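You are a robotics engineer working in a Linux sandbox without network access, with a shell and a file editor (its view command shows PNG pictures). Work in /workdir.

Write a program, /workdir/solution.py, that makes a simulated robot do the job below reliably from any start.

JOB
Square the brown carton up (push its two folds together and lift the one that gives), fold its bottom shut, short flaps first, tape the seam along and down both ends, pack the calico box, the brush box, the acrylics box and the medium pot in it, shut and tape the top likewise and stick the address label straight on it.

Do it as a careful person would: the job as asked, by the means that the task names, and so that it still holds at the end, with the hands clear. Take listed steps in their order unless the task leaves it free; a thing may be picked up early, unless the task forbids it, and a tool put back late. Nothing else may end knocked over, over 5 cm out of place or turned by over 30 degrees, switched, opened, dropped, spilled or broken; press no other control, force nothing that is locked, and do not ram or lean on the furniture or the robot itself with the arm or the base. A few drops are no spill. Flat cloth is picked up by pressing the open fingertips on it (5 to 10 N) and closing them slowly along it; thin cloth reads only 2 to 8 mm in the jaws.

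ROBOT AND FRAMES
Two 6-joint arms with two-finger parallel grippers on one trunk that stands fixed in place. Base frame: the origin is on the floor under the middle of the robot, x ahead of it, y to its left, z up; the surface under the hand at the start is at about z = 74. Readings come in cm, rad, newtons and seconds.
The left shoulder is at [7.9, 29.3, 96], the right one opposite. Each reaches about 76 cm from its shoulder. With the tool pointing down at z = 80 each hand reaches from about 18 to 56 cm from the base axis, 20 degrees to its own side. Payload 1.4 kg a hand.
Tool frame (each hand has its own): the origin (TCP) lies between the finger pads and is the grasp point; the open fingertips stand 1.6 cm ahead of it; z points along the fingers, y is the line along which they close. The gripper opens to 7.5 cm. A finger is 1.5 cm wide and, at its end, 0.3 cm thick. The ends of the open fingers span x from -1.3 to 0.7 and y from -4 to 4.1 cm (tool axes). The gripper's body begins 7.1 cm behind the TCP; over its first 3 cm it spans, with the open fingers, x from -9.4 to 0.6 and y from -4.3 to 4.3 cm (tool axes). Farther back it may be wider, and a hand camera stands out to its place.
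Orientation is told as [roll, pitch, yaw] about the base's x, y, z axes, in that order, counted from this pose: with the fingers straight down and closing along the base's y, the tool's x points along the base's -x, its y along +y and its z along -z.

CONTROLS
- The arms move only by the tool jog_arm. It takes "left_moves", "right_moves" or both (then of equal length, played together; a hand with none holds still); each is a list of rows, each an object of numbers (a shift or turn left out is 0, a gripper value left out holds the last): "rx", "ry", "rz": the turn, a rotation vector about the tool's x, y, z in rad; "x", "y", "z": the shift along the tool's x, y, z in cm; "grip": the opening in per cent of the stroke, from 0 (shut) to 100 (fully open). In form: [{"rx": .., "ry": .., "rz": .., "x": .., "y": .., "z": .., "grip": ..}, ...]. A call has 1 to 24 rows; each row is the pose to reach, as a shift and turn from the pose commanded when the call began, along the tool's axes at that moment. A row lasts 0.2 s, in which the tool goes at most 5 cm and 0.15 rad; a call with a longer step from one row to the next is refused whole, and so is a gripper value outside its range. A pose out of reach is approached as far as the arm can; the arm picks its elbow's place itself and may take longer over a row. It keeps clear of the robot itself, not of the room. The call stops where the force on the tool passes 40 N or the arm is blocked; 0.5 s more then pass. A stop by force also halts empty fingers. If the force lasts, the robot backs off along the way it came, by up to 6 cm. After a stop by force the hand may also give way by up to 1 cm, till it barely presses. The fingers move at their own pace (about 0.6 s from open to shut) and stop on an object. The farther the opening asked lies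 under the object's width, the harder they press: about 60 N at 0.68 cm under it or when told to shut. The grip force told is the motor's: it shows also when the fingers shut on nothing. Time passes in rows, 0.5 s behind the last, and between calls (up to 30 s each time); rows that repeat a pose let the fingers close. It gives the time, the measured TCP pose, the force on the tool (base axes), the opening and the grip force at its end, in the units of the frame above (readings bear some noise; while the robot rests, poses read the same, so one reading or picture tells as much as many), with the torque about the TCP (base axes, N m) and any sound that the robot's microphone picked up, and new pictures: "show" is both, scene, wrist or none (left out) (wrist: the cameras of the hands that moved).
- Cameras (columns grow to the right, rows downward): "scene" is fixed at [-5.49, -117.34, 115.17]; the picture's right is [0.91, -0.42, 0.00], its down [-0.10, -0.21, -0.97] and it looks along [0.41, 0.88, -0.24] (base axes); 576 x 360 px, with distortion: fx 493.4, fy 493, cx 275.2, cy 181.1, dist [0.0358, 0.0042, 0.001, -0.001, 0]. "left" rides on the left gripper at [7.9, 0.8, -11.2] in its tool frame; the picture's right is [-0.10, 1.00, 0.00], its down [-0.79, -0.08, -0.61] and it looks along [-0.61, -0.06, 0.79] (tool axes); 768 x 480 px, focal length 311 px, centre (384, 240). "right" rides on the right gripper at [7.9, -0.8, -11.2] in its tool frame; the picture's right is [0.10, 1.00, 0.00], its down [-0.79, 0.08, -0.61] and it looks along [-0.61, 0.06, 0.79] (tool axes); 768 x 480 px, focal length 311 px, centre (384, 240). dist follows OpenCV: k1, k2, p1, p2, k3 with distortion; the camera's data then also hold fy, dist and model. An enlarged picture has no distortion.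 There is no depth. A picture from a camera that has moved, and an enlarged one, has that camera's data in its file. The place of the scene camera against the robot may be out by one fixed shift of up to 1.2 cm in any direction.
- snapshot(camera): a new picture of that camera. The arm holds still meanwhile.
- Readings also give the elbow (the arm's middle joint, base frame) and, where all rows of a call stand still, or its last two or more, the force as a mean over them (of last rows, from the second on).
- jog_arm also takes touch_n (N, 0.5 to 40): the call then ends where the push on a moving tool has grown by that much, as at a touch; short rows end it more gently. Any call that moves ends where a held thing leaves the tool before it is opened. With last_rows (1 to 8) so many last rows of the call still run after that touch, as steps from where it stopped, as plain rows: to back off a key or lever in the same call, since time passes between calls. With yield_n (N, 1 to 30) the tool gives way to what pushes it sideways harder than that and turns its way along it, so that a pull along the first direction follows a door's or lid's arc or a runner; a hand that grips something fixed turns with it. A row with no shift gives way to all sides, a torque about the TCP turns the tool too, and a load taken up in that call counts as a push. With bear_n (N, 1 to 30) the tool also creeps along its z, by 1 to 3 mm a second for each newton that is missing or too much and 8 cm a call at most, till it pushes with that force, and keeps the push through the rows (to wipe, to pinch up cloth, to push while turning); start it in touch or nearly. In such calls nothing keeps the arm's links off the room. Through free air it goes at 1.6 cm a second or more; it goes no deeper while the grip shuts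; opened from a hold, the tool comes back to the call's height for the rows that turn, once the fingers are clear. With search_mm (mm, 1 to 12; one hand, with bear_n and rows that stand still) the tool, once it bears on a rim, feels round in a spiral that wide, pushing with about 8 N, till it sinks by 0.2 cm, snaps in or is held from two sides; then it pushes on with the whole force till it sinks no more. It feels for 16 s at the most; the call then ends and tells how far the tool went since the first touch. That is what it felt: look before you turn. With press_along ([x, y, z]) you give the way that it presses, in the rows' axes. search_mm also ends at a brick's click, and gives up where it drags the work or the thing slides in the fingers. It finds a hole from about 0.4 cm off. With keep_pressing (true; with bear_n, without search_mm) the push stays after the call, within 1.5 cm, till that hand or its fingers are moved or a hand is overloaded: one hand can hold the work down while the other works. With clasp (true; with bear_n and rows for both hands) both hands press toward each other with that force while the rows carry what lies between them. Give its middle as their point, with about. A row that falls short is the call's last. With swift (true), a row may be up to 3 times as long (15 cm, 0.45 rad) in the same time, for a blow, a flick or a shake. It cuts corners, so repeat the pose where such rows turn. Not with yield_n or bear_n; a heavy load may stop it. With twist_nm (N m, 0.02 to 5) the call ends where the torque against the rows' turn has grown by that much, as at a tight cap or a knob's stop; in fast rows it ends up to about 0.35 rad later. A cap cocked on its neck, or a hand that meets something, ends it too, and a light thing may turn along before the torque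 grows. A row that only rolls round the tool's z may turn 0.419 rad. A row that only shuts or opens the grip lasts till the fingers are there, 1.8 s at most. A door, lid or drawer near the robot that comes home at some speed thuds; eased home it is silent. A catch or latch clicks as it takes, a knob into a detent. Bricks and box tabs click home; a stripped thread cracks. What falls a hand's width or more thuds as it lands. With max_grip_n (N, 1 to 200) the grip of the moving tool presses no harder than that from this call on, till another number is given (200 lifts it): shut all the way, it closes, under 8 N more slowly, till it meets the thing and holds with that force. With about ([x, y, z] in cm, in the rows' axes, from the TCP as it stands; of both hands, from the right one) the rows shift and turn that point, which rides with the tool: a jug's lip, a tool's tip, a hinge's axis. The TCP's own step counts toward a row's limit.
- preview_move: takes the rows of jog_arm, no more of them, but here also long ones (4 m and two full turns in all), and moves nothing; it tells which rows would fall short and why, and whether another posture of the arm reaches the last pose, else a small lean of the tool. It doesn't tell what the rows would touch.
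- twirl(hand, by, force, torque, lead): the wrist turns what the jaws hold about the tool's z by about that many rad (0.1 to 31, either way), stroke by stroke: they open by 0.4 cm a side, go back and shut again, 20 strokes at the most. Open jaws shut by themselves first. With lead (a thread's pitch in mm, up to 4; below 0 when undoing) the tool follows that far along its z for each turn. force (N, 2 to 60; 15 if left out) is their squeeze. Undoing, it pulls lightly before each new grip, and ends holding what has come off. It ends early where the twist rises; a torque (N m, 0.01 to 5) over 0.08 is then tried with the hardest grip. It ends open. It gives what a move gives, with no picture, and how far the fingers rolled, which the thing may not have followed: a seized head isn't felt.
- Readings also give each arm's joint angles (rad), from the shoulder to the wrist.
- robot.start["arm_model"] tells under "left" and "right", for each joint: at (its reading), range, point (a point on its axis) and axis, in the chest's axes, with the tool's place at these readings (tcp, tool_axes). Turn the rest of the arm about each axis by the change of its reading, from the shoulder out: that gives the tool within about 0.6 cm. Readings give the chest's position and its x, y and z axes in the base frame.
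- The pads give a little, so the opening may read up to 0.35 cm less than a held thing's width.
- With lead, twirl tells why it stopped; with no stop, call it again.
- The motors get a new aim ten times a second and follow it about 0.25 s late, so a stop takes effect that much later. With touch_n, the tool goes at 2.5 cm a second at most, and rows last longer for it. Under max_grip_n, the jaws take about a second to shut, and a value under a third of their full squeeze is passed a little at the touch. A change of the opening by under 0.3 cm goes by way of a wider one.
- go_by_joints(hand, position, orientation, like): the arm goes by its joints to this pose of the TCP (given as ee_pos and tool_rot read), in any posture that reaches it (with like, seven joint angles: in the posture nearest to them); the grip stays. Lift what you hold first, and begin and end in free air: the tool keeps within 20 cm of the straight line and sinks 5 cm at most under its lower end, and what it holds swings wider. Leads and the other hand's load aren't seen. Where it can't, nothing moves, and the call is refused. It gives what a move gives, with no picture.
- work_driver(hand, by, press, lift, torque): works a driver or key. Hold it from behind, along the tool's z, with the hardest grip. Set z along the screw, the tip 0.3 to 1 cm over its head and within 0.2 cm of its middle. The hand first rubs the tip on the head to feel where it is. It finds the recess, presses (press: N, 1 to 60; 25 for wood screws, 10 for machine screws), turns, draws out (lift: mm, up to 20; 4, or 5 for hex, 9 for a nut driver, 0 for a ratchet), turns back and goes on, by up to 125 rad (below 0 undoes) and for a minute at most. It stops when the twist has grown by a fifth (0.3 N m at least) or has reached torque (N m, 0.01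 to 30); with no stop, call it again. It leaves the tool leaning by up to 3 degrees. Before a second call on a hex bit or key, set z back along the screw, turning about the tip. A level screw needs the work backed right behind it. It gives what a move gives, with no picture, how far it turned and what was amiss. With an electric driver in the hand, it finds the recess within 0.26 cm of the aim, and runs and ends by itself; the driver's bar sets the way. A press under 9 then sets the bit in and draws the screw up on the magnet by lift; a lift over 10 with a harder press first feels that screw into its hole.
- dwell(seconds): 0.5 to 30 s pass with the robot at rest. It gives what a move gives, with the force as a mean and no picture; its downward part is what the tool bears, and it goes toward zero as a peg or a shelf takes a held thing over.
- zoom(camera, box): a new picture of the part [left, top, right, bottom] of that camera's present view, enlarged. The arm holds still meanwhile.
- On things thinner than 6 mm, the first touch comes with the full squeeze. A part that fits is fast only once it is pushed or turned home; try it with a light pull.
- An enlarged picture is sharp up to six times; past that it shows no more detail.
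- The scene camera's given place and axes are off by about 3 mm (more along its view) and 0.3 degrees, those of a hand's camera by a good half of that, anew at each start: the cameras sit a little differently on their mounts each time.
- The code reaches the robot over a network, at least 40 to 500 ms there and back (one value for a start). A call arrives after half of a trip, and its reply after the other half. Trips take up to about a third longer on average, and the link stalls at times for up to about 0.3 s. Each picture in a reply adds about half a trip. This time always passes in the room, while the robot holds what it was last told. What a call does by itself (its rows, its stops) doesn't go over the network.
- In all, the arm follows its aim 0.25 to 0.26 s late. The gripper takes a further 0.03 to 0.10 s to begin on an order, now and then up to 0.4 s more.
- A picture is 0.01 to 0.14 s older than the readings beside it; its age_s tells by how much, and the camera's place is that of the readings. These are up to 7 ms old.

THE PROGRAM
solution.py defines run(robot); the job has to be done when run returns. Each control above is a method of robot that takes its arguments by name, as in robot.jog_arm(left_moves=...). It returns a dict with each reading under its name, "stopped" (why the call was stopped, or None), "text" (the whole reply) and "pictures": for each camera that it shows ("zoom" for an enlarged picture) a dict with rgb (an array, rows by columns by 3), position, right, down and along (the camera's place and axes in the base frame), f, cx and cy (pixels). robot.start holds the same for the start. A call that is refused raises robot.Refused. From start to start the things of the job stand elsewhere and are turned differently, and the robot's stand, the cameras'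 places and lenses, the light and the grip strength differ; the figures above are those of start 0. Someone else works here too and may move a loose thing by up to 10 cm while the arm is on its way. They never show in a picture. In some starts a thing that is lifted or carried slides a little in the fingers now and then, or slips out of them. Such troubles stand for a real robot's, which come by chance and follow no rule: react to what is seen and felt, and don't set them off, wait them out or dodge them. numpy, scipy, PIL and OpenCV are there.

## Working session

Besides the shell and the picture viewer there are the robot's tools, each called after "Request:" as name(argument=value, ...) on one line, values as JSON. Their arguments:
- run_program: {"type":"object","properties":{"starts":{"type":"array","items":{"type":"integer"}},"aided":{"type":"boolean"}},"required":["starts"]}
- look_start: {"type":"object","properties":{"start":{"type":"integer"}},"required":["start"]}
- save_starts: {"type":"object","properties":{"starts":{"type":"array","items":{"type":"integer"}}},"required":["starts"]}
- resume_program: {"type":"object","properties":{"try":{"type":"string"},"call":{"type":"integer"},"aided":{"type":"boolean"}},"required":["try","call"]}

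Start 0 reads:
time: 0.0
left_ee_pos: [35.58, 17.49, 95.53]
left_tool_rot: [0.011, -0.01, -0.005]
left_wrist_force: [-0.3, 0.0, 0.3]
left_moment: [0.0, -0.01, 0.0]
left_gripper_width: 7.5
left_grip_force: 0.0
left_joint angles: [0.36, 0.342, 0.0, 1.518, 1.274, 1.583, 0.354]
left_elbow: [16.2, 26.21, 120.89]
right_ee_pos: [33.87, -20.13, 95.43]
right_tool_rot: [0.01, 0.0, 0.003]
right_wrist_force: [-0.8, -0.1, -0.3]
right_moment: [0.0, -0.01, 0.01]
right_gripper_width: 7.5
right_grip_force: 0.0
right_joint angles: [0.293, 0.25, 0.0, 1.646, 1.243, 1.562, 0.29]
right_elbow: [14.2, -27.5, 121.59]
chest position: [-0.0, 0.01, 96.0]
chest axes: [[1.0, 0.0, 0.0], [0.0, 1.0, 0.0], [0.0, 0.0, 1.0]]
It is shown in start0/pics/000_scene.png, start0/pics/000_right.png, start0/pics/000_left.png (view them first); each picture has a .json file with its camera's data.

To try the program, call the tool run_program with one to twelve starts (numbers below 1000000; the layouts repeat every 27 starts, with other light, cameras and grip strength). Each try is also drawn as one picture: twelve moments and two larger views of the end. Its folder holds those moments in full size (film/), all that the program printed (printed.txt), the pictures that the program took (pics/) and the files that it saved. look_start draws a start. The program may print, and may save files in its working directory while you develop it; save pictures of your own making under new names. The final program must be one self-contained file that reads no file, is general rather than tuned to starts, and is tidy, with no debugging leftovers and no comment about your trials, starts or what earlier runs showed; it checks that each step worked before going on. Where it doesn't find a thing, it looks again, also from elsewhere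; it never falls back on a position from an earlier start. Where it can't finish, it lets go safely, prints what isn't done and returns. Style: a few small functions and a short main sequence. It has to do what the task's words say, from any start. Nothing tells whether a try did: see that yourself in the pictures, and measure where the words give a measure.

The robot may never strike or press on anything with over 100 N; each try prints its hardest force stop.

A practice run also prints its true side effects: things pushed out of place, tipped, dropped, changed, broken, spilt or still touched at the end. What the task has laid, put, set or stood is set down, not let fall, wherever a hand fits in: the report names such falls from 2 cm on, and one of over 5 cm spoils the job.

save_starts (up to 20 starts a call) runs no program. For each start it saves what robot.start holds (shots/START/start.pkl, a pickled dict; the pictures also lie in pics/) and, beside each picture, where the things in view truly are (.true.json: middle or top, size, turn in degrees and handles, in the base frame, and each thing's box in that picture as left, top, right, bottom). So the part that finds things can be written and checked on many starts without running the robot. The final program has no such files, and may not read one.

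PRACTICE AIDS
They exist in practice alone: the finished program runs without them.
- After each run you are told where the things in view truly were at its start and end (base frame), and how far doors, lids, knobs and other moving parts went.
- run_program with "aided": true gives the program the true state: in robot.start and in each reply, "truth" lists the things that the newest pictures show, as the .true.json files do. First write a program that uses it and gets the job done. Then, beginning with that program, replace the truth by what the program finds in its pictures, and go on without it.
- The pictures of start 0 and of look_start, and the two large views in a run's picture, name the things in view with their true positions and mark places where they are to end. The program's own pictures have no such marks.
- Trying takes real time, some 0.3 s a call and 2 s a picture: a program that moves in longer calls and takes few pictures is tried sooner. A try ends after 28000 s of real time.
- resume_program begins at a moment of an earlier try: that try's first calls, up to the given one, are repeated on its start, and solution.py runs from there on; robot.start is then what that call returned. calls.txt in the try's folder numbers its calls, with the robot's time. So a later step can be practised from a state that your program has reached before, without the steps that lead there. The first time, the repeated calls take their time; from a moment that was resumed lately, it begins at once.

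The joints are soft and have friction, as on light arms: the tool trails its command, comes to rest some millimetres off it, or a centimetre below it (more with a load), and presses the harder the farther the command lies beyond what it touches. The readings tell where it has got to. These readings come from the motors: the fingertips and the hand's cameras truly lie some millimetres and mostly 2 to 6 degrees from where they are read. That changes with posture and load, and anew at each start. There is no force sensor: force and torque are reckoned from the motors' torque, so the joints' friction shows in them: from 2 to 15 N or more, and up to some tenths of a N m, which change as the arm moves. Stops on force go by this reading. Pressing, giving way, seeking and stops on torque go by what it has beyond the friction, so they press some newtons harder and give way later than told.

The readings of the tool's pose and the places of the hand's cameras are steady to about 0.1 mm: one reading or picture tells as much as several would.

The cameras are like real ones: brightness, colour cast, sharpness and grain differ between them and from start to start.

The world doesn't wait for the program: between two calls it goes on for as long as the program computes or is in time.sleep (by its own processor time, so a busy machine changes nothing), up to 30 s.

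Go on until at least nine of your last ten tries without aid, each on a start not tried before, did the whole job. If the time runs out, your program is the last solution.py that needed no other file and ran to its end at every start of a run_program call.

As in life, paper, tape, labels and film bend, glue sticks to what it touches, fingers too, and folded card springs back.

```bash
cd /workdir; ls -laR . | head -50; nproc; free -g; python3 -V
```

```text
.:
total 16
drwxr-xr-x  4 agent agent 4096 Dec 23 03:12 .
drwxr-xr-x 22 root  root  4096 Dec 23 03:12 ..
drwxr-xr-x  2 agent agent 4096 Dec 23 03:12 pics
drwxr-xr-x  3 agent agent 4096 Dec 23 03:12 start0

./pics:
total 8
drwxr-xr-x 2 agent agent 4096 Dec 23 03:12 .
drwxr-xr-x 4 agent agent 4096 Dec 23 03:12 ..

./start0:
total 12
drwxr-xr-x 3 agent agent 4096 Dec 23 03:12 .
drwxr-xr-x 4 agent agent 4096 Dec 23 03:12 ..
drwxr-xr-x 2 agent agent 4096 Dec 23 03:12 pics

./start0/pics:
total 1424
drwxr-xr-x 2 agent agent   4096 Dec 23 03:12 .
drwxr-xr-x 3 agent agent   4096 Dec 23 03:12 ..
-rw-r--r-- 1 agent agent    197 Jan  1  1970 000_left.json
-rw-r--r-- 1 agent agent 544646 Jan  1  1970 000_left.png
-rw-r--r-- 1 agent agent    191 Jan  1  1970 000_right.json
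-rw-r--r-- 1 agent agent 551475 Jan  1  1970 000_right.png
-rw-r--r-- 1 agent agent    272 Jan  1  1970 000_scene.json
-rw-r--r-- 1 agent agent 336334 Jan  1  1970 000_scene.png
2
               total        used        free      shared  buff/cache   available
Mem:               3           0           3           0           0           3
Swap:              0           0           0
Python 3.13.15
```

View /workdir/start0/pics/000_scene.png

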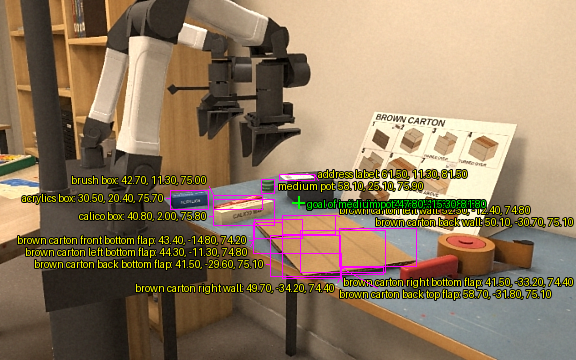

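View /workdir/start0/pics/000_right.png

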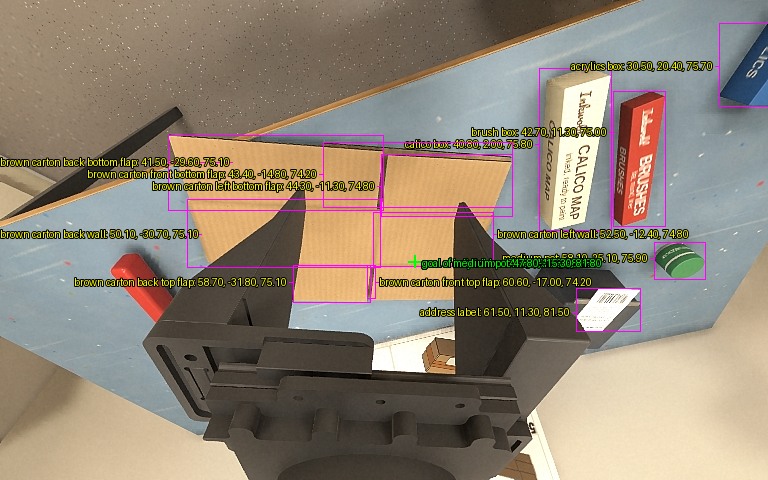

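View /workdir/start0/pics/000_left.png

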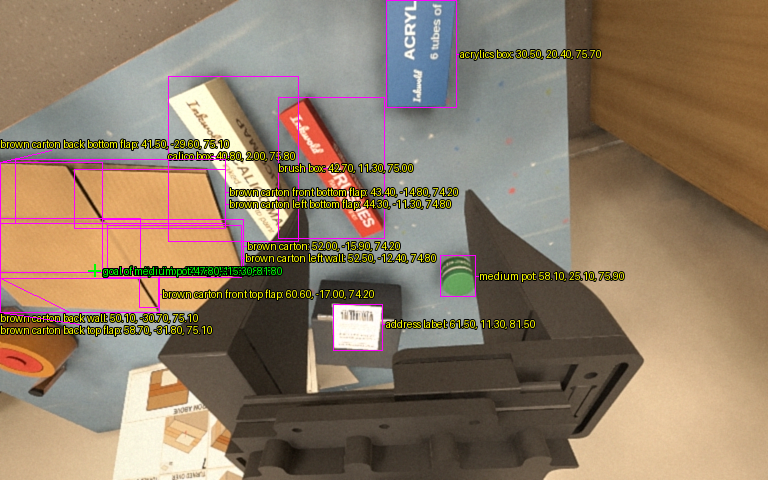

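Request:
save_starts(starts=[0,1,2,3,4,5,6,7,8,9,10,11,12,13,14,15,16,17,18,19])

```text
shots/0: start.pkl, pics/000_scene.true.json, pics/000_right.true.json, pics/000_left.true.json
shots/1: start.pkl, pics/000_scene.true.json, pics/000_right.true.json, pics/000_left.true.json
shots/2: start.pkl, pics/000_scene.true.json, pics/000_right.true.json, pics/000_left.true.json
shots/3: start.pkl, pics/000_scene.true.json, pics/000_right.true.json, pics/000_left.true.json
shots/4: start.pkl, pics/000_scene.true.json, pics/000_right.true.json, pics/000_left.true.json
shots/5: start.pkl, pics/000_scene.true.json, pics/000_right.true.json, pics/000_left.true.json
shots/6: start.pkl, pics/000_scene.true.json, pics/000_right.true.json, pics/000_left.true.json
shots/7: start.pkl, pics/000_scene.true.json, pics/000_right.true.json, pics/000_left.true.json
shots/8: start.pkl, pics/000_scene.true.json, pics/000_right.true.json, pics/000_left.true.json
shots/9: start.pkl, pics/000_scene.true.json, pics/000_right.true.json, pics/000_left.true.json
shots/10: start.pkl, pics/000_scene.true.json, pics/000_right.true.json, pics/000_left.true.json
shots/11: start.pkl, pics/000_scene.true.json, pics/000_right.true.json, pics/000_left.true.json
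shots/12: start.pkl, pics/000_scene.true.json, pics/000_right.true.json, pics/000_left.true.json
shots/13: start.pkl, pics/000_scene.true.json, pics/000_right.true.json, pics/000_left.true.json
shots/14: start.pkl, pics/000_scene.true.json, pics/000_right.true.json, pics/000_left.true.json
shots/15: start.pkl, pics/000_scene.true.json, pics/000_right.true.json, pics/000_left.true.json
shots/16: start.pkl, pics/000_scene.true.json, pics/000_right.true.json, pics/000_left.true.json
shots/17: start.pkl, pics/000_scene.true.json, pics/000_right.true.json, pics/000_left.true.json
shots/18: start.pkl, pics/000_scene.true.json, pics/000_right.true.json, pics/000_left.true.json
shots/19: start.pkl, pics/000_scene.true.json, pics/000_right.true.json, pics/000_left.true.json
```

```bash
cd /workdir; cat start0/pics/*.json; ls -R shots | head -40; cat shots/0/pics/*scene*.true.json
```

```text
{"position": [27.59, 18.15, 106.62], "right": [0.1026, 0.9946, 0.0111], "down": [0.7808, -0.0874, 0.6187], "along": [0.6164, -0.0549, -0.7855], "f": 310.8, "cx": 384.0, "cy": 240.0, "age_s": 0.103}{"position": [25.87, -21.02, 106.62], "right": [-0.1003, 0.9949, 0.0102], "down": [0.7867, 0.073, 0.613], "along": [0.6091, 0.0696, -0.79], "f": 310.8, "cx": 384.0, "cy": 240.0, "age_s": 0.1}{"position": [-5.49, -117.34, 115.17], "right": [0.9055, -0.4244, 0.0], "down": [-0.0999, -0.2132, -0.9719], "along": [0.4125, 0.88, -0.2354], "f": 493.4, "cx": 275.2, "cy": 181.1, "fy": 493.0, "dist": [0.0358, 0.0042, 0.001, -0.001, 0], "model": "radial", "age_s": 0.112}shots:
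0
1
10
11
12
13
14
15
16
17
18
19
2
3
4
5
6
7
8
9

shots/0:
pics
start.pkl

shots/0/pics:
000_left.json
000_left.png
000_left.true.json
000_right.json
000_right.png
000_right.true.json
000_scene.json
000_scene.png
000_scene.true.json

shots/1:
pics
start.pkl
{"time_s": 0.0, "things": [{"name": "brown carton", "centre": [52.0, -15.9, 74.2], "size": [22.0, 9.6, 0.4], "yaw": -97.0, "tilt": 0, "foot_top_z": [74.0, 74.3]}, {"name": "calico box", "centre": [40.8, 2.0, 75.8], "size": [17.0, 4.0, 3.6], "yaw": 14.0, "tilt": 0, "foot_top_z": [74.0, 77.6], "box": [213, 199, 274, 225]}, {"name": "brown carton inside", "top": [47.8, -15.3, 81.8], "size": [20.8, 13.8], "yaw": -97.0}, {"name": "brush box", "centre": [42.7, 11.3, 75.0], "size": [16.5, 3.0, 2.0], "yaw": 22.0, "tilt": 0, "foot_top_z": [74.0, 76.0], "box": [213, 195, 262, 209]}, {"name": "acrylics box", "centre": [30.5, 20.4, 75.7], "size": [10.0, 5.2, 3.4], "yaw": 176.0, "tilt": 0, "foot_top_z": [74.0, 77.4], "box": [170, 190, 208, 209]}, {"name": "medium pot", "centre": [58.1, 25.1, 75.9], "size": [4.4, 4.4, 3.8], "yaw": -75.0, "tilt": 0, "foot_top_z": [74.0, 77.8], "box": [261, 179, 274, 193]}, {"name": "address label", "centre": [61.5, 11.3, 81.5], "size": [6.0, 9.0, 0.0], "yaw": -99.0, "tilt": 0, "foot_top_z": [81.4, 81.6], "box": [279, 174, 314, 180]}, {"name": "brown carton front bottom flap", "centre": [43.4, -14.8, 74.2], "handles": [[40.9, -10.9, 74.2]], "moves": "turns", "axis": [0.13, 0.99, 0.0], "pivot": [47.2, -15.3, 74.2], "now": 0.0, "shut_open": [90.0, 0.0], "box": [253, 222, 282, 253]}, {"name": "brown carton back bottom flap", "centre": [41.5, -29.6, 75.1], "handles": [[38.1, -32.8, 75.1]], "moves": "turns", "axis": [-0.13, -0.99, 0.0], "pivot": [45.3, -30.1, 75.1], "now": 0.0, "shut_open": [90.0, 0.0],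 "box": [270, 235, 340, 276]}, {"name": "brown carton left bottom flap", "centre": [44.3, -11.3, 74.8], "handles": [[41.0, -13.3, 74.9]], "moves": "turns", "axis": [-0.13, -0.99, 0.03], "pivot": [48.1, -11.8, 74.8], "now": 0.0, "shut_open": [90.0, 0.0], "box": [254, 219, 302, 238]}, {"name": "brown carton right bottom flap", "centre": [41.5, -33.2, 74.4], "handles": [[38.8, -30.4, 74.4]], "moves": "turns", "axis": [0.13, 0.99, -0.03], "pivot": [45.3, -33.7, 74.4], "now": -0.0, "shut_open": [90.0, 0.0], "box": [282, 253, 341, 278]}, {"name": "brown carton back wall", "centre": [50.1, -30.7, 75.1], "moves": "turns", "axis": [-0.99, 0.13, 0.0], "pivot": [48.7, -41.6, 74.9], "now": 178.0, "shut_open": [90.0, 0.0], "box": [300, 230, 385, 272]}, {"name": "brown carton left wall", "centre": [52.5, -12.4, 74.8], "moves": "turns", "axis": [-0.99, 0.13, 0.0], "pivot": [51.5, -19.8, 74.9], "now": 2.0, "shut_open": [90.0, 0.0], "box": [282, 215, 335, 234]}, {"name": "brown carton right wall", "centre": [49.7, -34.2, 74.4], "moves": "turns", "axis": [-0.99, 0.13, 0.0], "pivot": [50.6, -26.8, 74.3], "now": 2.0, "shut_open": [90.0, 0.0], "box": [341, 267, 383, 274]}, {"name": "brown carton front top flap", "centre": [60.6, -17.0, 74.2], "handles": [[63.5, -17.3, 74.2]], "moves": "turns", "axis": [-0.13, -0.99, 0.0], "pivot": [56.8, -16.5, 74.2], "now": 0.0, "shut_open": [90.0, 0.0]}, {"name": "brown carton back top flap", "centre": [58.7, -31.8, 75.1], "handles": [[61.6, -32.2, 75.1]], "moves": "turns", "axis": [0.13, 0.99, 0.0], "pivot": [54.9, -31.3, 75.1], "now": 0.0, "shut_open": [90.0, 0.0], "box": [339, 228, 416, 266]}]}
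```

Request:
save_starts(starts=[20,21,22,23,24,25,26,27,28,29,30,31,32,33,34,35,36,37,38,39])

```text
shots/20: start.pkl, pics/000_scene.true.json, pics/000_right.true.json, pics/000_left.true.json
shots/21: start.pkl, pics/000_scene.true.json, pics/000_right.true.json, pics/000_left.true.json
shots/22: start.pkl, pics/000_scene.true.json, pics/000_right.true.json, pics/000_left.true.json
shots/23: start.pkl, pics/000_scene.true.json, pics/000_right.true.json, pics/000_left.true.json
shots/24: start.pkl, pics/000_scene.true.json, pics/000_right.true.json, pics/000_left.true.json
shots/25: start.pkl, pics/000_scene.true.json, pics/000_right.true.json, pics/000_left.true.json
shots/26: start.pkl, pics/000_scene.true.json, pics/000_right.true.json, pics/000_left.true.json
shots/27: start.pkl, pics/000_scene.true.json, pics/000_right.true.json, pics/000_left.true.json
shots/28: start.pkl, pics/000_scene.true.json, pics/000_right.true.json, pics/000_left.true.json
shots/29: start.pkl, pics/000_scene.true.json, pics/000_right.true.json, pics/000_left.true.json
shots/30: start.pkl, pics/000_scene.true.json, pics/000_right.true.json, pics/000_left.true.json
shots/31: start.pkl, pics/000_scene.true.json, pics/000_right.true.json, pics/000_left.true.json
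shots/32: start.pkl, pics/000_scene.true.json, pics/000_right.true.json, pics/000_left.true.json
shots/33: start.pkl, pics/000_scene.true.json, pics/000_right.true.json, pics/000_left.true.json
shots/34: start.pkl, pics/000_scene.true.json, pics/000_right.true.json, pics/000_left.true.json
shots/35: start.pkl, pics/000_scene.true.json, pics/000_right.true.json, pics/000_left.true.json
shots/36: start.pkl, pics/000_scene.true.json, pics/000_right.true.json, pics/000_left.true.json
shots/37: start.pkl, pics/000_scene.true.json, pics/000_right.true.json, pics/000_left.true.json
shots/38: start.pkl, pics/000_scene.true.json, pics/000_right.true.json, pics/000_left.true.json
shots/39: start.pkl, pics/000_scene.true.json, pics/000_right.true.json, pics/000_left.true.json
```

```bash
cd /workdir; python3 -c "
import json,pickle
for c in ['left','right']:
    for t in json.load(open(f'shots/0/pics/000_{c}.true.json'))['things']: print(c,t)
d=pickle.load(open('shots/0/start.pkl','rb'))
for k,v in d.items():
    if k!='pictures': print(k,v)
print({k:{kk:(vv if kk!='rgb' else vv.shape) for kk,vv in v.items()} for k,v in d['pictures'].items()})
"; pip list 2>/dev/null
```

```text
left {'name': 'brown carton', 'centre': [52.0, -15.9, 74.2], 'size': [22.0, 9.6, 0.4], 'yaw': -97.0, 'tilt': 0, 'foot_top_z': [74.0, 74.3], 'box': [102, 219, 243, 268]}
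left {'name': 'calico box', 'centre': [40.8, 2.0, 75.8], 'size': [17.0, 4.0, 3.6], 'yaw': 14.0, 'tilt': 0, 'foot_top_z': [74.0, 77.6], 'box': [168, 76, 298, 241]}
left {'name': 'brown carton inside', 'top': [47.8, -15.3, 81.8], 'size': [20.8, 13.8], 'yaw': -97.0}
left {'name': 'brush box', 'centre': [42.7, 11.3, 75.0], 'size': [16.5, 3.0, 2.0], 'yaw': 22.0, 'tilt': 0, 'foot_top_z': [74.0, 76.0], 'box': [278, 97, 384, 238]}
left {'name': 'acrylics box', 'centre': [30.5, 20.4, 75.7], 'size': [10.0, 5.2, 3.4], 'yaw': 176.0, 'tilt': 0, 'foot_top_z': [74.0, 77.4], 'box': [386, 0, 456, 107]}
left {'name': 'medium pot', 'centre': [58.1, 25.1, 75.9], 'size': [4.4, 4.4, 3.8], 'yaw': -75.0, 'tilt': 0, 'foot_top_z': [74.0, 77.8], 'box': [440, 255, 475, 296]}
left {'name': 'address label', 'centre': [61.5, 11.3, 81.5], 'size': [6.0, 9.0, 0.0], 'yaw': -99.0, 'tilt': 0, 'foot_top_z': [81.4, 81.6], 'box': [333, 304, 382, 350]}
left {'name': 'brown carton front bottom flap', 'centre': [43.4, -14.8, 74.2], 'handles': [[40.9, -10.9, 74.2]], 'moves': 'turns', 'axis': [0.13, 0.99, 0.0], 'pivot': [47.2, -15.3, 74.2], 'now': 0.0, 'shut_open': [90.0, 0.0], 'box': [15, 159, 225, 223]}
left {'name': 'brown carton back bottom flap', 'centre': [41.5, -29.6, 75.1], 'handles': [[38.1, -32.8, 75.1]], 'moves': 'turns', 'axis': [-0.13, -0.99, 0.0], 'pivot': [45.3, -30.1, 75.1], 'now': 0.0, 'shut_open': [90.0, 0.0], 'box': [0, 162, 102, 223]}
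left {'name': 'brown carton left bottom flap', 'centre': [44.3, -11.3, 74.8], 'handles': [[41.0, -13.3, 74.9]], 'moves': 'turns', 'axis': [-0.13, -0.99, 0.03], 'pivot': [48.1, -11.8, 74.8], 'now': 0.0, 'shut_open': [90.0, 0.0], 'box': [74, 169, 225, 228]}
left {'name': 'brown carton right bottom flap', 'centre': [41.5, -33.2, 74.4], 'handles': [[38.8, -30.4, 74.4]], 'moves': 'turns', 'axis': [0.13, 0.99, -0.03], 'pivot': [45.3, -33.7, 74.4], 'now': -0.0, 'shut_open': [90.0, 0.0]}
left {'name': 'brown carton back wall', 'centre': [50.1, -30.7, 75.1], 'moves': 'turns', 'axis': [-0.99, 0.13, 0.0], 'pivot': [48.7, -41.6, 74.9], 'now': 178.0, 'shut_open': [90.0, 0.0], 'box': [0, 218, 140, 278]}
left {'name': 'brown carton left wall', 'centre': [52.5, -12.4, 74.8], 'moves': 'turns', 'axis': [-0.99, 0.13, 0.0], 'pivot': [51.5, -19.8, 74.9], 'now': 2.0, 'shut_open': [90.0, 0.0], 'box': [107, 225, 241, 277]}
left {'name': 'brown carton right wall', 'centre': [49.7, -34.2, 74.4], 'moves': 'turns', 'axis': [-0.99, 0.13, 0.0], 'pivot': [50.6, -26.8, 74.3], 'now': 2.0, 'shut_open': [90.0, 0.0]}
left {'name': 'brown carton front top flap', 'centre': [60.6, -17.0, 74.2], 'handles': [[63.5, -17.3, 74.2]], 'moves': 'turns', 'axis': [-0.13, -0.99, 0.0], 'pivot': [56.8, -16.5, 74.2], 'now': 0.0, 'shut_open': [90.0, 0.0], 'box': [139, 277, 158, 307]}
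left {'name': 'brown carton back top flap', 'centre': [58.7, -31.8, 75.1], 'handles': [[61.6, -32.2, 75.1]], 'moves': 'turns', 'axis': [0.13, 0.99, 0.0], 'pivot': [54.9, -31.3, 75.1], 'now': 0.0, 'shut_open': [90.0, 0.0], 'box': [0, 272, 159, 312]}
right {'name': 'brown carton', 'centre': [52.0, -15.9, 74.2], 'size': [22.0, 9.6, 0.4], 'yaw': -97.0, 'tilt': 0, 'foot_top_z': [74.0, 74.3]}
right {'name': 'calico box', 'centre': [40.8, 2.0, 75.8], 'size': [17.0, 4.0, 3.6], 'yaw': 14.0, 'tilt': 0, 'foot_top_z': [74.0, 77.6], 'box': [539, 68, 611, 230]}
right {'name': 'brown carton inside', 'top': [47.8, -15.3, 81.8], 'size': [20.8, 13.8], 'yaw': -97.0}
right {'name': 'brush box', 'centre': [42.7, 11.3, 75.0], 'size': [16.5, 3.0, 2.0], 'yaw': 22.0, 'tilt': 0, 'foot_top_z': [74.0, 76.0], 'box': [613, 91, 665, 226]}
right {'name': 'acrylics box', 'centre': [30.5, 20.4, 75.7], 'size': [10.0, 5.2, 3.4], 'yaw': 176.0, 'tilt': 0, 'foot_top_z': [74.0, 77.4], 'box': [719, 23, 768, 106]}
right {'name': 'medium pot', 'centre': [58.1, 25.1, 75.9], 'size': [4.4, 4.4, 3.8], 'yaw': -75.0, 'tilt': 0, 'foot_top_z': [74.0, 77.8], 'box': [654, 242, 705, 279]}
right {'name': 'address label', 'centre': [61.5, 11.3, 81.5], 'size': [6.0, 9.0, 0.0], 'yaw': -99.0, 'tilt': 0, 'foot_top_z': [81.4, 81.6], 'box': [576, 288, 640, 331]}
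right {'name': 'brown carton front bottom flap', 'centre': [43.4, -14.8, 74.2], 'handles': [[40.9, -10.9, 74.2]], 'moves': 'turns', 'axis': [0.13, 0.99, 0.0], 'pivot': [47.2, -15.3, 74.2], 'now': 0.0, 'shut_open': [90.0, 0.0], 'box': [323, 142, 512, 207]}
right {'name': 'brown carton back bottom flap', 'centre': [41.5, -29.6, 75.1], 'handles': [[38.1, -32.8, 75.1]], 'moves': 'turns', 'axis': [-0.13, -0.99, 0.0], 'pivot': [45.3, -30.1, 75.1], 'now': 0.0, 'shut_open': [90.0, 0.0], 'box': [168, 135, 383, 210]}
right {'name': 'brown carton left bottom flap', 'centre': [44.3, -11.3, 74.8], 'handles': [[41.0, -13.3, 74.9]], 'moves': 'turns', 'axis': [-0.13, -0.99, 0.03], 'pivot': [48.1, -11.8, 74.8], 'now': 0.0, 'shut_open': [90.0, 0.0], 'box': [381, 154, 512, 216]}
right {'name': 'brown carton right bottom flap', 'centre': [41.5, -33.2, 74.4], 'handles': [[38.8, -30.4, 74.4]], 'moves': 'turns', 'axis': [0.13, 0.99, -0.03], 'pivot': [45.3, -33.7, 74.4], 'now': -0.0, 'shut_open': [90.0, 0.0]}
right {'name': 'brown carton back wall', 'centre': [50.1, -30.7, 75.1], 'moves': 'turns', 'axis': [-0.99, 0.13, 0.0], 'pivot': [48.7, -41.6, 74.9], 'now': 178.0, 'shut_open': [90.0, 0.0], 'box': [187, 199, 380, 267]}
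right {'name': 'brown carton left wall', 'centre': [52.5, -12.4, 74.8], 'moves': 'turns', 'axis': [-0.99, 0.13, 0.0], 'pivot': [51.5, -19.8, 74.9], 'now': 2.0, 'shut_open': [90.0, 0.0], 'box': [373, 212, 493, 266]}
right {'name': 'brown carton right wall', 'centre': [49.7, -34.2, 74.4], 'moves': 'turns', 'axis': [-0.99, 0.13, 0.0], 'pivot': [50.6, -26.8, 74.3], 'now': 2.0, 'shut_open': [90.0, 0.0]}
right {'name': 'brown carton front top flap', 'centre': [60.6, -17.0, 74.2], 'handles': [[63.5, -17.3, 74.2]], 'moves': 'turns', 'axis': [-0.13, -0.99, 0.0], 'pivot': [56.8, -16.5, 74.2], 'now': 0.0, 'shut_open': [90.0, 0.0], 'box': [367, 265, 375, 298]}
right {'name': 'brown carton back top flap', 'centre': [58.7, -31.8, 75.1], 'handles': [[61.6, -32.2, 75.1]], 'moves': 'turns', 'axis': [0.13, 0.99, 0.0], 'pivot': [54.9, -31.3, 75.1], 'now': 0.0, 'shut_open': [90.0, 0.0], 'box': [293, 265, 370, 302]}
stopped None
text time: 0.0
left_ee_pos: [35.58, 17.49, 95.53]
left_tool_rot: [0.011, -0.01, -0.005]
left_wrist_force: [-0.3, 0.0, 0.3]
left_moment: [0.0, -0.01, 0.0]
left_gripper_width: 7.5
left_grip_force: 0.0
left_joint angles: [0.36, 0.342, 0.0, 1.518, 1.274, 1.583, 0.354]
left_elbow: [16.2, 26.21, 120.89]
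right_ee_pos: [33.87, -20.13, 95.43]
right_tool_rot: [0.01, 0.0, 0.003]
right_wrist_force: [-0.8, -0.1, -0.3]
right_moment: [0.0, -0.01, 0.01]
right_gripper_width: 7.5
right_grip_force: 0.0
right_joint angles: [0.293, 0.25, 0.0, 1.646, 1.243, 1.562, 0.29]
right_elbow: [14.2, -27.5, 121.59]
chest position: [-0.0, 0.01, 96.0]
chest axes: [[1.0, 0.0, 0.0], [0.0, 1.0, 0.0], [0.0, 0.0, 1.0]]
time 0.0
left_ee_pos [35.58, 17.49, 95.53]
left_tool_rot [0.011, -0.01, -0.005]
left_wrist_force [-0.3, 0.0, 0.3]
left_moment [0.0, -0.01, 0.0]
left_gripper_width 7.5
left_grip_force 0.0
left_joint angles [0.36, 0.342, 0.0, 1.518, 1.274, 1.583, 0.354]
left_elbow [16.2, 26.21, 120.89]
right_ee_pos [33.87, -20.13, 95.43]
right_tool_rot [0.01, 0.0, 0.003]
right_wrist_force [-0.8, -0.1, -0.3]
right_moment [0.0, -0.01, 0.01]
right_gripper_width 7.5
right_grip_force 0.0
right_joint angles [0.293, 0.25, 0.0, 1.646, 1.243, 1.562, 0.29]
right_elbow [14.2, -27.5, 121.59]
chest position [-0.0, 0.01, 96.0]
chest axes [[1.0, 0.0, 0.0], [0.0, 1.0, 0.0], [0.0, 0.0, 1.0]]
arm_model {'left': {'at': [0.35936, 0.34261, 0.0, 1.51861, 1.27461, 1.58371, 0.35465], 'range': [[-2.58309, 3.01942], [-1.53589, 2.05949], [0.0, 0.0], [0.03491, 3.05433], [-1.53589, 1.53589], [0.03491, 3.10669], [-2.05949, 2.05949]], 'point': [[6.0, 30.0, -4.09], [7.87, 29.29, 0.0], [7.87, 29.29, 0.0], [16.17, 26.18, 24.87], [39.76, 17.31, 23.6], [43.49, 15.91, 16.22], [39.83, 17.34, 12.67]], 'axis': [[0.0, 0.0, -1.0], [0.3517, 0.9361, 0.0], [0.0, 0.0, 0.0], [0.3517, 0.9361, 0.0], [0.3517, 0.9361, 0.0], [0.9361, -0.3517, 0.0057], [-0.0099, -0.0101, 0.9999]], 'slides': [False, False, False, False, False, False, False], 'tcp': [35.56, 17.49, -0.47], 'tool_axes': [[-0.9999, 0.0047, -0.0098], [0.0046, 0.9999, 0.0101], [0.0099, 0.0101, -0.9999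]]}, 'right': {'at': [0.29252, 0.24958, 0.0, 1.64515, 1.24337, 1.5612, 0.28903], 'range': [[-2.58309, 3.01942], [-1.53589, 2.05949], [0.0, 0.0], [0.03491, 3.05433], [-1.53589, 1.53589], [0.03491, 3.10669], [-2.05949, 2.05949]], 'point': [[6.0, -30.0, -4.09], [7.91, -29.42, 0.0], [7.91, -29.42, 0.0], [14.16, -27.54, 25.58], [38.23, -20.29, 23.47], [42.04, -19.15, 16.09], [38.26, -20.25, 12.54]], 'axis': [[0.0, 0.0, 1.0], [-0.2883, 0.9575, 0.0], [0.0, 0.0, 0.0], [-0.2883, 0.9575, 0.0], [-0.2883, 0.9575, 0.0], [-0.9575, -0.2883, -0.0036], [0.0007, 0.0102, -0.9999]], 'slides': [False, False, False, False, False, False, False], 'tcp': [33.86, -20.13, -0.56], 'tool_axes': [[-1.0, -0.0035, -0.0007], [-0.0035, 0.9999, 0.0101], [0.0007, 0.0102, -0.9999]]}}
{'scene': {'position': array([  -5.49, -117.34,  115.17]), 'right': array([ 0.9055, -0.4244,  0.    ]), 'down': array([-0.0999, -0.2132, -0.9719]), 'along': array([ 0.4125,  0.88  , -0.2354]), 'f': 493.4, 'cx': 275.2, 'cy': 181.1, 'fy': 493.0, 'dist': array([ 0.0358,  0.0042,  0.001 , -0.001 ,  0.    ]), 'model': 'radial', 'age_s': 0.112, 'rgb': (360, 576, 3)}, 'right': {'position': array([ 25.87, -21.02, 106.62]), 'right': array([-0.1003,  0.9949,  0.0102]), 'down': array([0.7867, 0.073 , 0.613 ]), 'along': array([ 0.6091,  0.0696, -0.79  ]), 'f': 310.8, 'cx': 384.0, 'cy': 240.0, 'age_s': 0.1, 'rgb': (480, 768, 3)}, 'left': {'position': array([ 27.59,  18.15, 106.62]), 'right': array([0.1026, 0.9946, 0.0111]), 'down': array([ 0.7808, -0.0874,  0.6187]), 'along': array([ 0.6164, -0.0549, -0.7855]), 'f': 310.8, 'cx': 384.0, 'cy': 240.0, 'age_s': 0.103, 'rgb': (480, 768, 3)}}
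```

```bash
cd /workdir; mkdir -p tmp tools; cat > tools/mont.py <<'E'
import sys,cv2,numpy as np
def mont(files,out,cols=3,w=None,labels=None):
    ims=[cv2.imread(f) if isinstance(f,str) else f for f in files]
    if w is None: w=ims[0].shape[1]
    h=max(int(i.shape[0]*w/i.shape[1]) for i in ims)
    o=np.zeros(((len(ims)+cols-1)//cols*h,cols*w,3),np.uint8)
    for k,i in enumerate(ims):
        i=cv2.resize(i,(w,int(i.shape[0]*w/i.shape[1])),interpolation=cv2.INTER_AREA if w<i.shape[1] else cv2.INTER_CUBIC)
        lab=labels[k] if labels else (files[k][-28:] if isinstance(files[k],str) else str(k))
        cv2.putText(i,lab,(3,14),0,0.45,(0,0,0),3);cv2.putText(i,lab,(3,14),0,0.45,(0,255,255),1)
        o[k//cols*h:k//cols*h+i.shape[0],k%cols*w:k%cols*w+w]=i
    cv2.imwrite(out,o)
if __name__=='__main__':
    mont(sys.argv[4:],sys.argv[1],int(sys.argv[2]),int(sys.argv[3]))
E
python3 tools/mont.py tmp/a.png 3 576 $(for i in 0 1 2 3 4 5 6 7 8 9 10 11; do echo shots/$i/pics/000_scene.png; done); python3 -c "import scipy, cv2, numpy, PIL; print(scipy.__version__, cv2.__version__, numpy.__version__, PIL.__version__)"; python3 -c "import matplotlib" ; python3 -c "import mujoco"; which gcc g++
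```

```text
1.16.1 4.12.0 2.3.5 12.3.0Traceback (most recent call last):
  File "<string>", line 1, in <module>
    import matplotlib
ModuleNotFoundError: No module named 'matplotlib'
which: no gcc in (/usr/local/sbin:/usr/local/bin:/usr/sbin:/usr/bin:/sbin:/bin)
which: no g++ in (/usr/local/sbin:/usr/local/bin:/usr/sbin:/usr/bin:/sbin:/bin)
```

View /workdir/tmp/a.png

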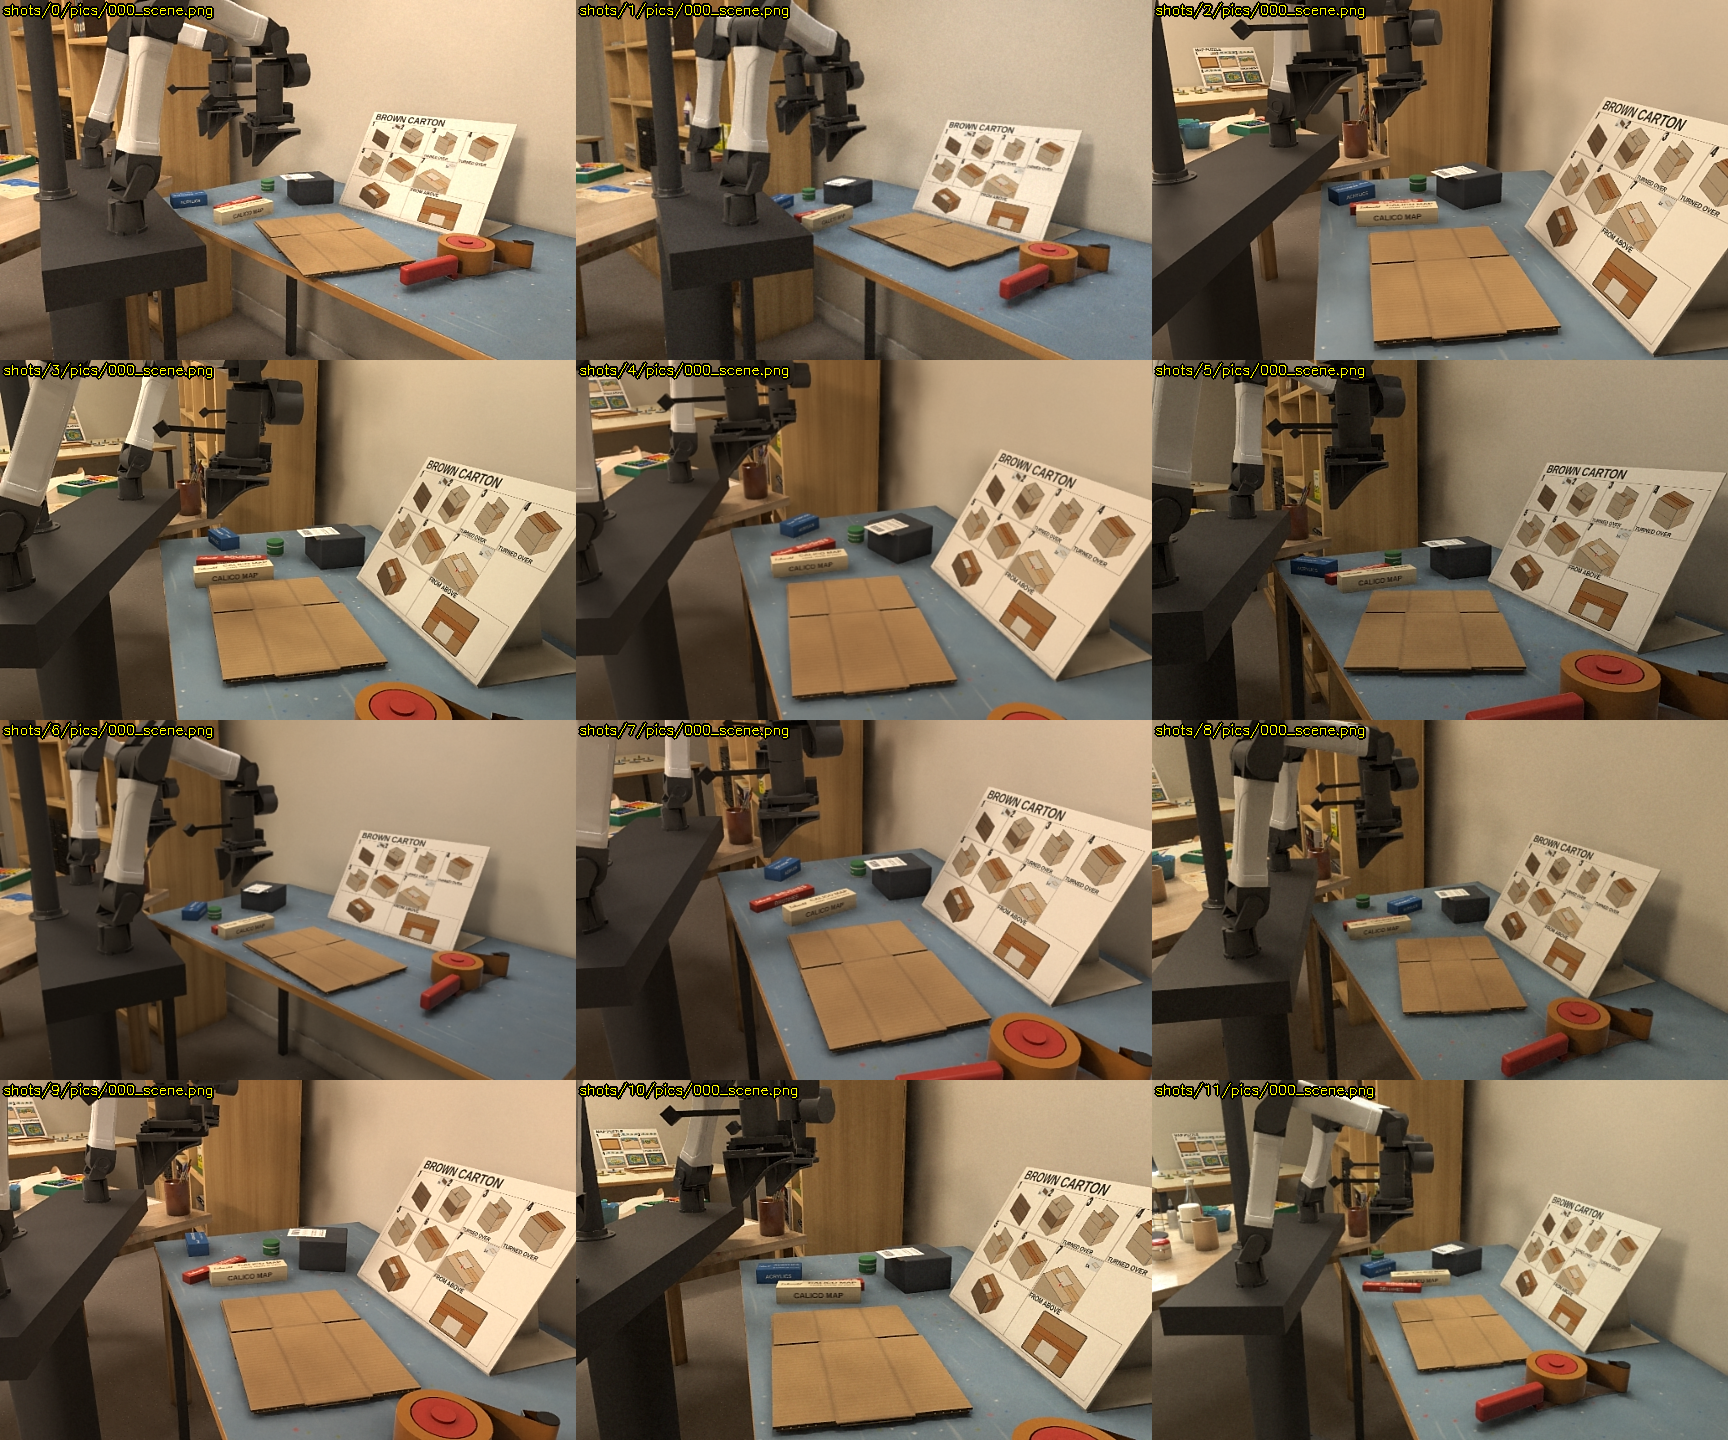

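```bash
cd /workdir; cat > tools/tab.py <<'E'
import json,pickle
names=set()
for s in range(0,30):
    T={}
    for c in ['scene','left','right']:
        for t in json.load(open(f'shots/{s}/pics/000_{c}.true.json'))['things']: T[t['name']]=t
    names|=set(T)
    o=f'{s:2d} '
    for n in ['brown carton','calico box','brush box','acrylics box','medium pot','address label']:
        t=T.get(n)
        o+= f"| {t['centre'][0]:5.1f} {t['centre'][1]:5.1f} {t['yaw']:4.0f} " if t else '|        -         '
    print(o, T['brown carton']['size'],T['brown carton']['centre'][2], json.load(open(f'shots/{s}/pics/000_scene.json'))['position'])
print(names)
E
python3 tools/tab.py; python3 tools/mont.py tmp/a.png 3 640 $(for i in 1 2 3 4 5 6 7 8 9 ; do echo shots/$i/pics/000_right.png; done)
```

```text
 0 |  52.0 -15.9  -97 |  40.8   2.0   14 |  42.7  11.3   22 |  30.5  20.4  176 |  58.1  25.1  -75 |  61.5  11.3  -99  [22.0, 9.6, 0.4] 74.2 [-5.49, -117.34, 115.17]
 1 |  52.3 -15.9  -78 |  35.0  -1.7   29 |  35.4   5.4   13 |  26.8  19.9 -138 |  38.7  26.0 -125 |  45.8  15.9  -57  [22.0, 9.6, 0.4] 74.2 [-11.31, -124.97, 113.74]
 2 |  46.9  -5.2  -77 |  37.0  10.6   12 |  33.8  16.9   14 |  24.0  24.3 -137 |  39.2  31.8  147 |  48.4  24.1  -55  [22.0, 9.6, 0.4] 74.2 [53.05, -85.94, 113.26]Traceback (most recent call last):
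  File "/workdir/tools/tab.py", line 12, in <module>
    print(o, T['brown carton']['size'],T['brown carton']['centre'][2], json.load(open(f'shots/{s}/pics/000_scene.json'))['position'])
             ~^^^^^^^^^^^^^^^^
KeyError: 'brown carton'
```

View /workdir/tmp/a.png

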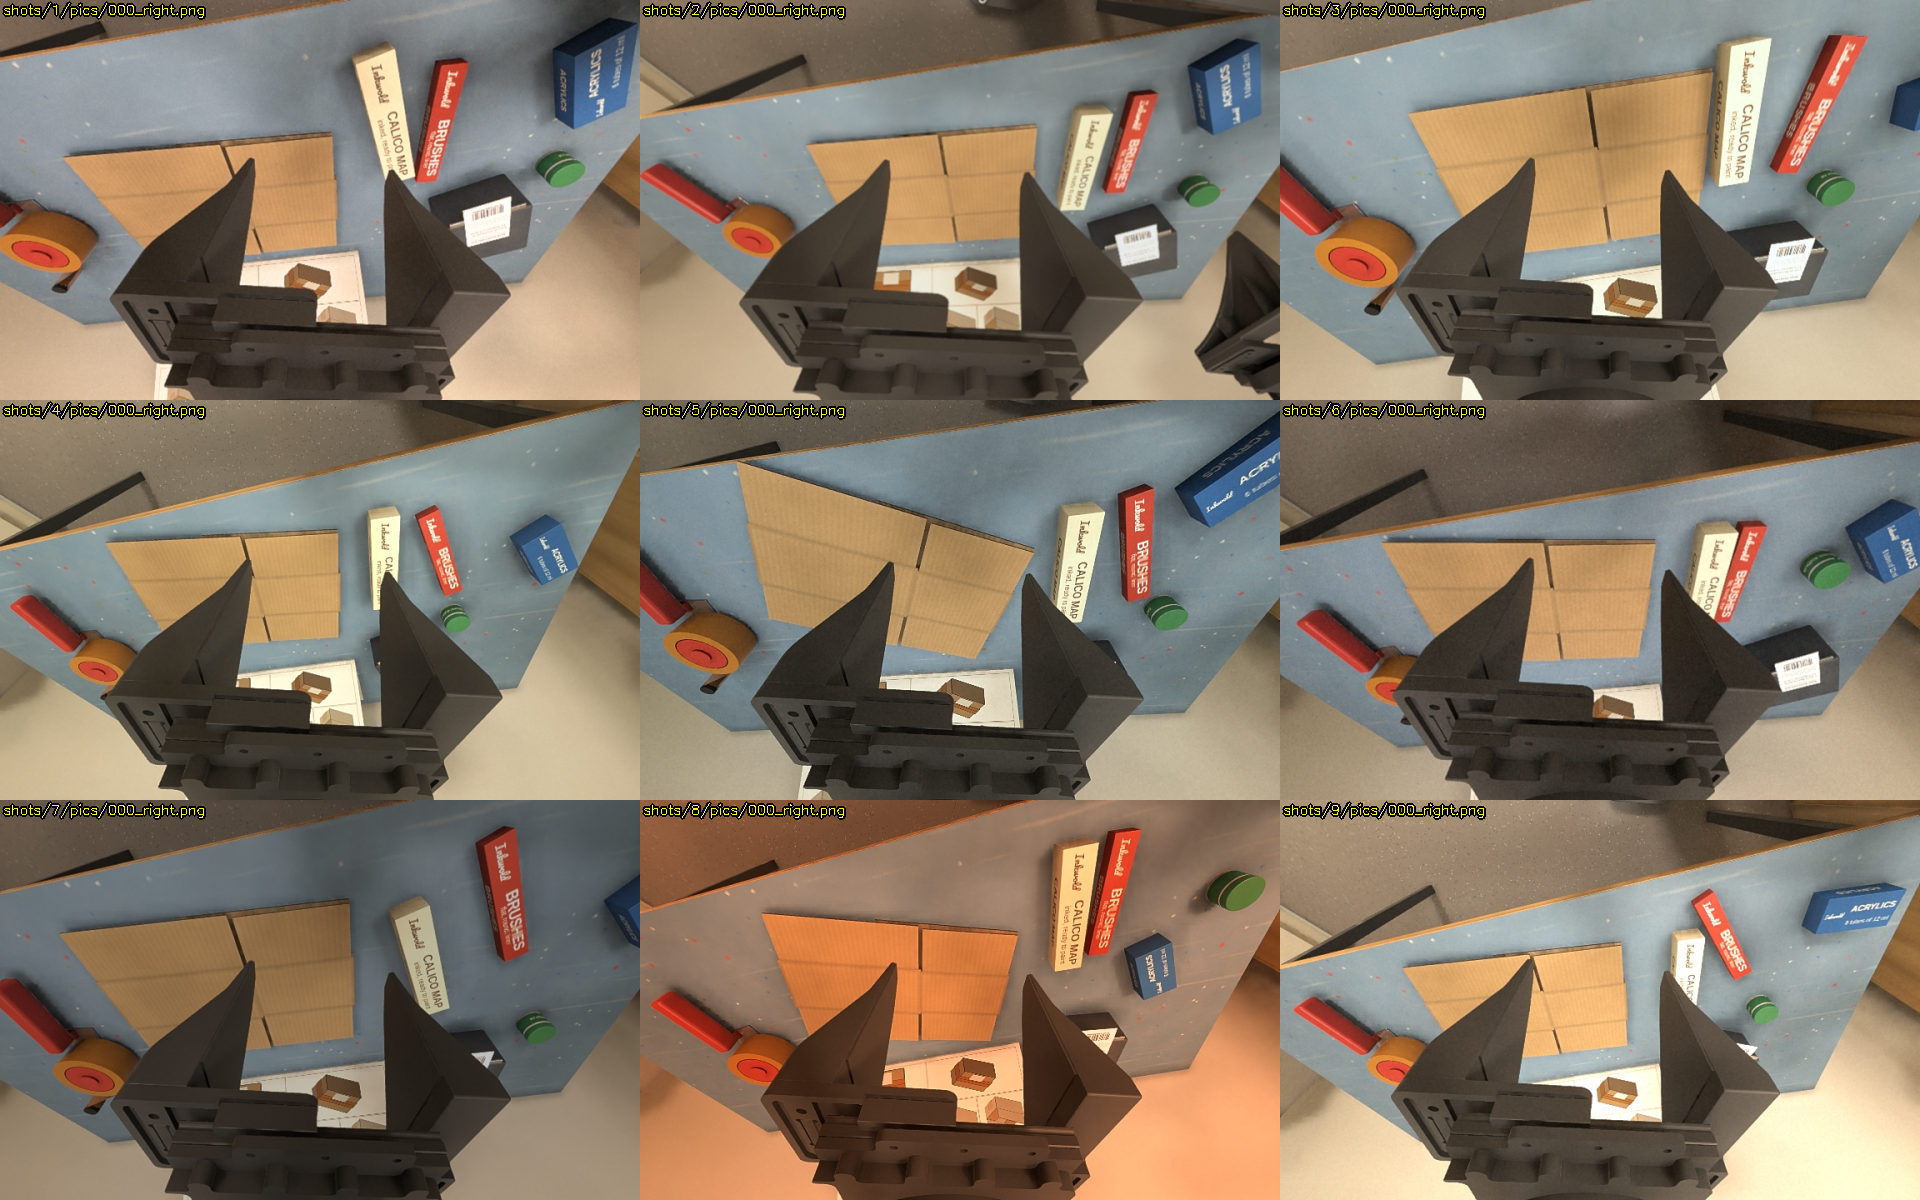

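```bash
cd /workdir; cat > tools/tab.py <<'E'
import json,pickle
names=set()
for s in range(0,30):
    T={}
    for c in ['scene','left','right']:
        for t in json.load(open(f'shots/{s}/pics/000_{c}.true.json'))['things']: T[t['name']]=t
    names|=set(T)
    o=f'{s:2d} '
    import numpy as np
    b=T['brown carton back wall']; o+=f"{b['centre']} {np.degrees(np.arctan2(-b['axis'][1],-b['axis'][0])):.0f} "
    for n in ['calico box','brush box','acrylics box','medium pot','address label']:
        t=T.get(n)
        o+= f"| {t['centre'][0]:5.1f} {t['centre'][1]:5.1f} {t['yaw']:4.0f} " if t else '|        -         '
    print(o, json.load(open(f'shots/{s}/pics/000_scene.json'))['position'], [T[n]['size'] for n in ['calico box'] if n in T])
print(names)
E
python3 tools/tab.py
cat > solution.py <<'E'
import numpy as np
def run(robot):
    print([a for a in dir(robot) if not a.startswith('_')])
    robot.zoom(camera='scene', box=[335,105,525,240])
    robot.zoom(camera='scene', box=[355,110,445,170])
    robot.zoom(camera='scene', box=[420,115,520,180])
    robot.zoom(camera='scene', box=[345,145,430,210])
    robot.zoom(camera='scene', box=[400,155,490,235])
    robot.zoom(camera='scene', box=[390,215,545,305])
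    robot.zoom(camera='scene', box=[470,225,545,285])
    r=robot.zoom(camera='scene', box=[260,160,345,215])
    print(r)
E
```

```text
 0 [50.1, -30.7, 75.1] -7 |  40.8   2.0   14 |  42.7  11.3   22 |  30.5  20.4  176 |  58.1  25.1  -75 |  61.5  11.3  -99  [-5.49, -117.34, 115.17] [[17.0, 4.0, 3.6]]
 1 [55.4, -30.6, 75.1] 12 |  35.0  -1.7   29 |  35.4   5.4   13 |  26.8  19.9 -138 |  38.7  26.0 -125 |  45.8  15.9  -57  [-11.31, -124.97, 113.74] [[17.0, 4.0, 3.6]]
 2 [50.2, -19.8, 75.1] 13 |  37.0  10.6   12 |  33.8  16.9   14 |  24.0  24.3 -137 |  39.2  31.8  147 |  48.4  24.1  -55  [53.05, -85.94, 113.26] [[17.0, 4.0, 3.6]]
 3 [49.1, -26.0, 75.1] 13 |  36.6   0.4   16 |  35.1  10.4    3 |  31.1  26.1  119 |  45.2  18.5 -107 |  55.5  13.6  -74  [49.13, -99.16, 115.42] [[17.0, 4.0, 3.6]]Traceback (most recent call last):
  File "/workdir/tools/tab.py", line 10, in <module>
    b=T['brown carton back wall']; o+=f"{b['centre']} {np.degrees(np.arctan2(-b['axis'][1],-b['axis'][0])):.0f} "
      ~^^^^^^^^^^^^^^^^^^^^^^^^^^
KeyError: 'brown carton back wall'
```

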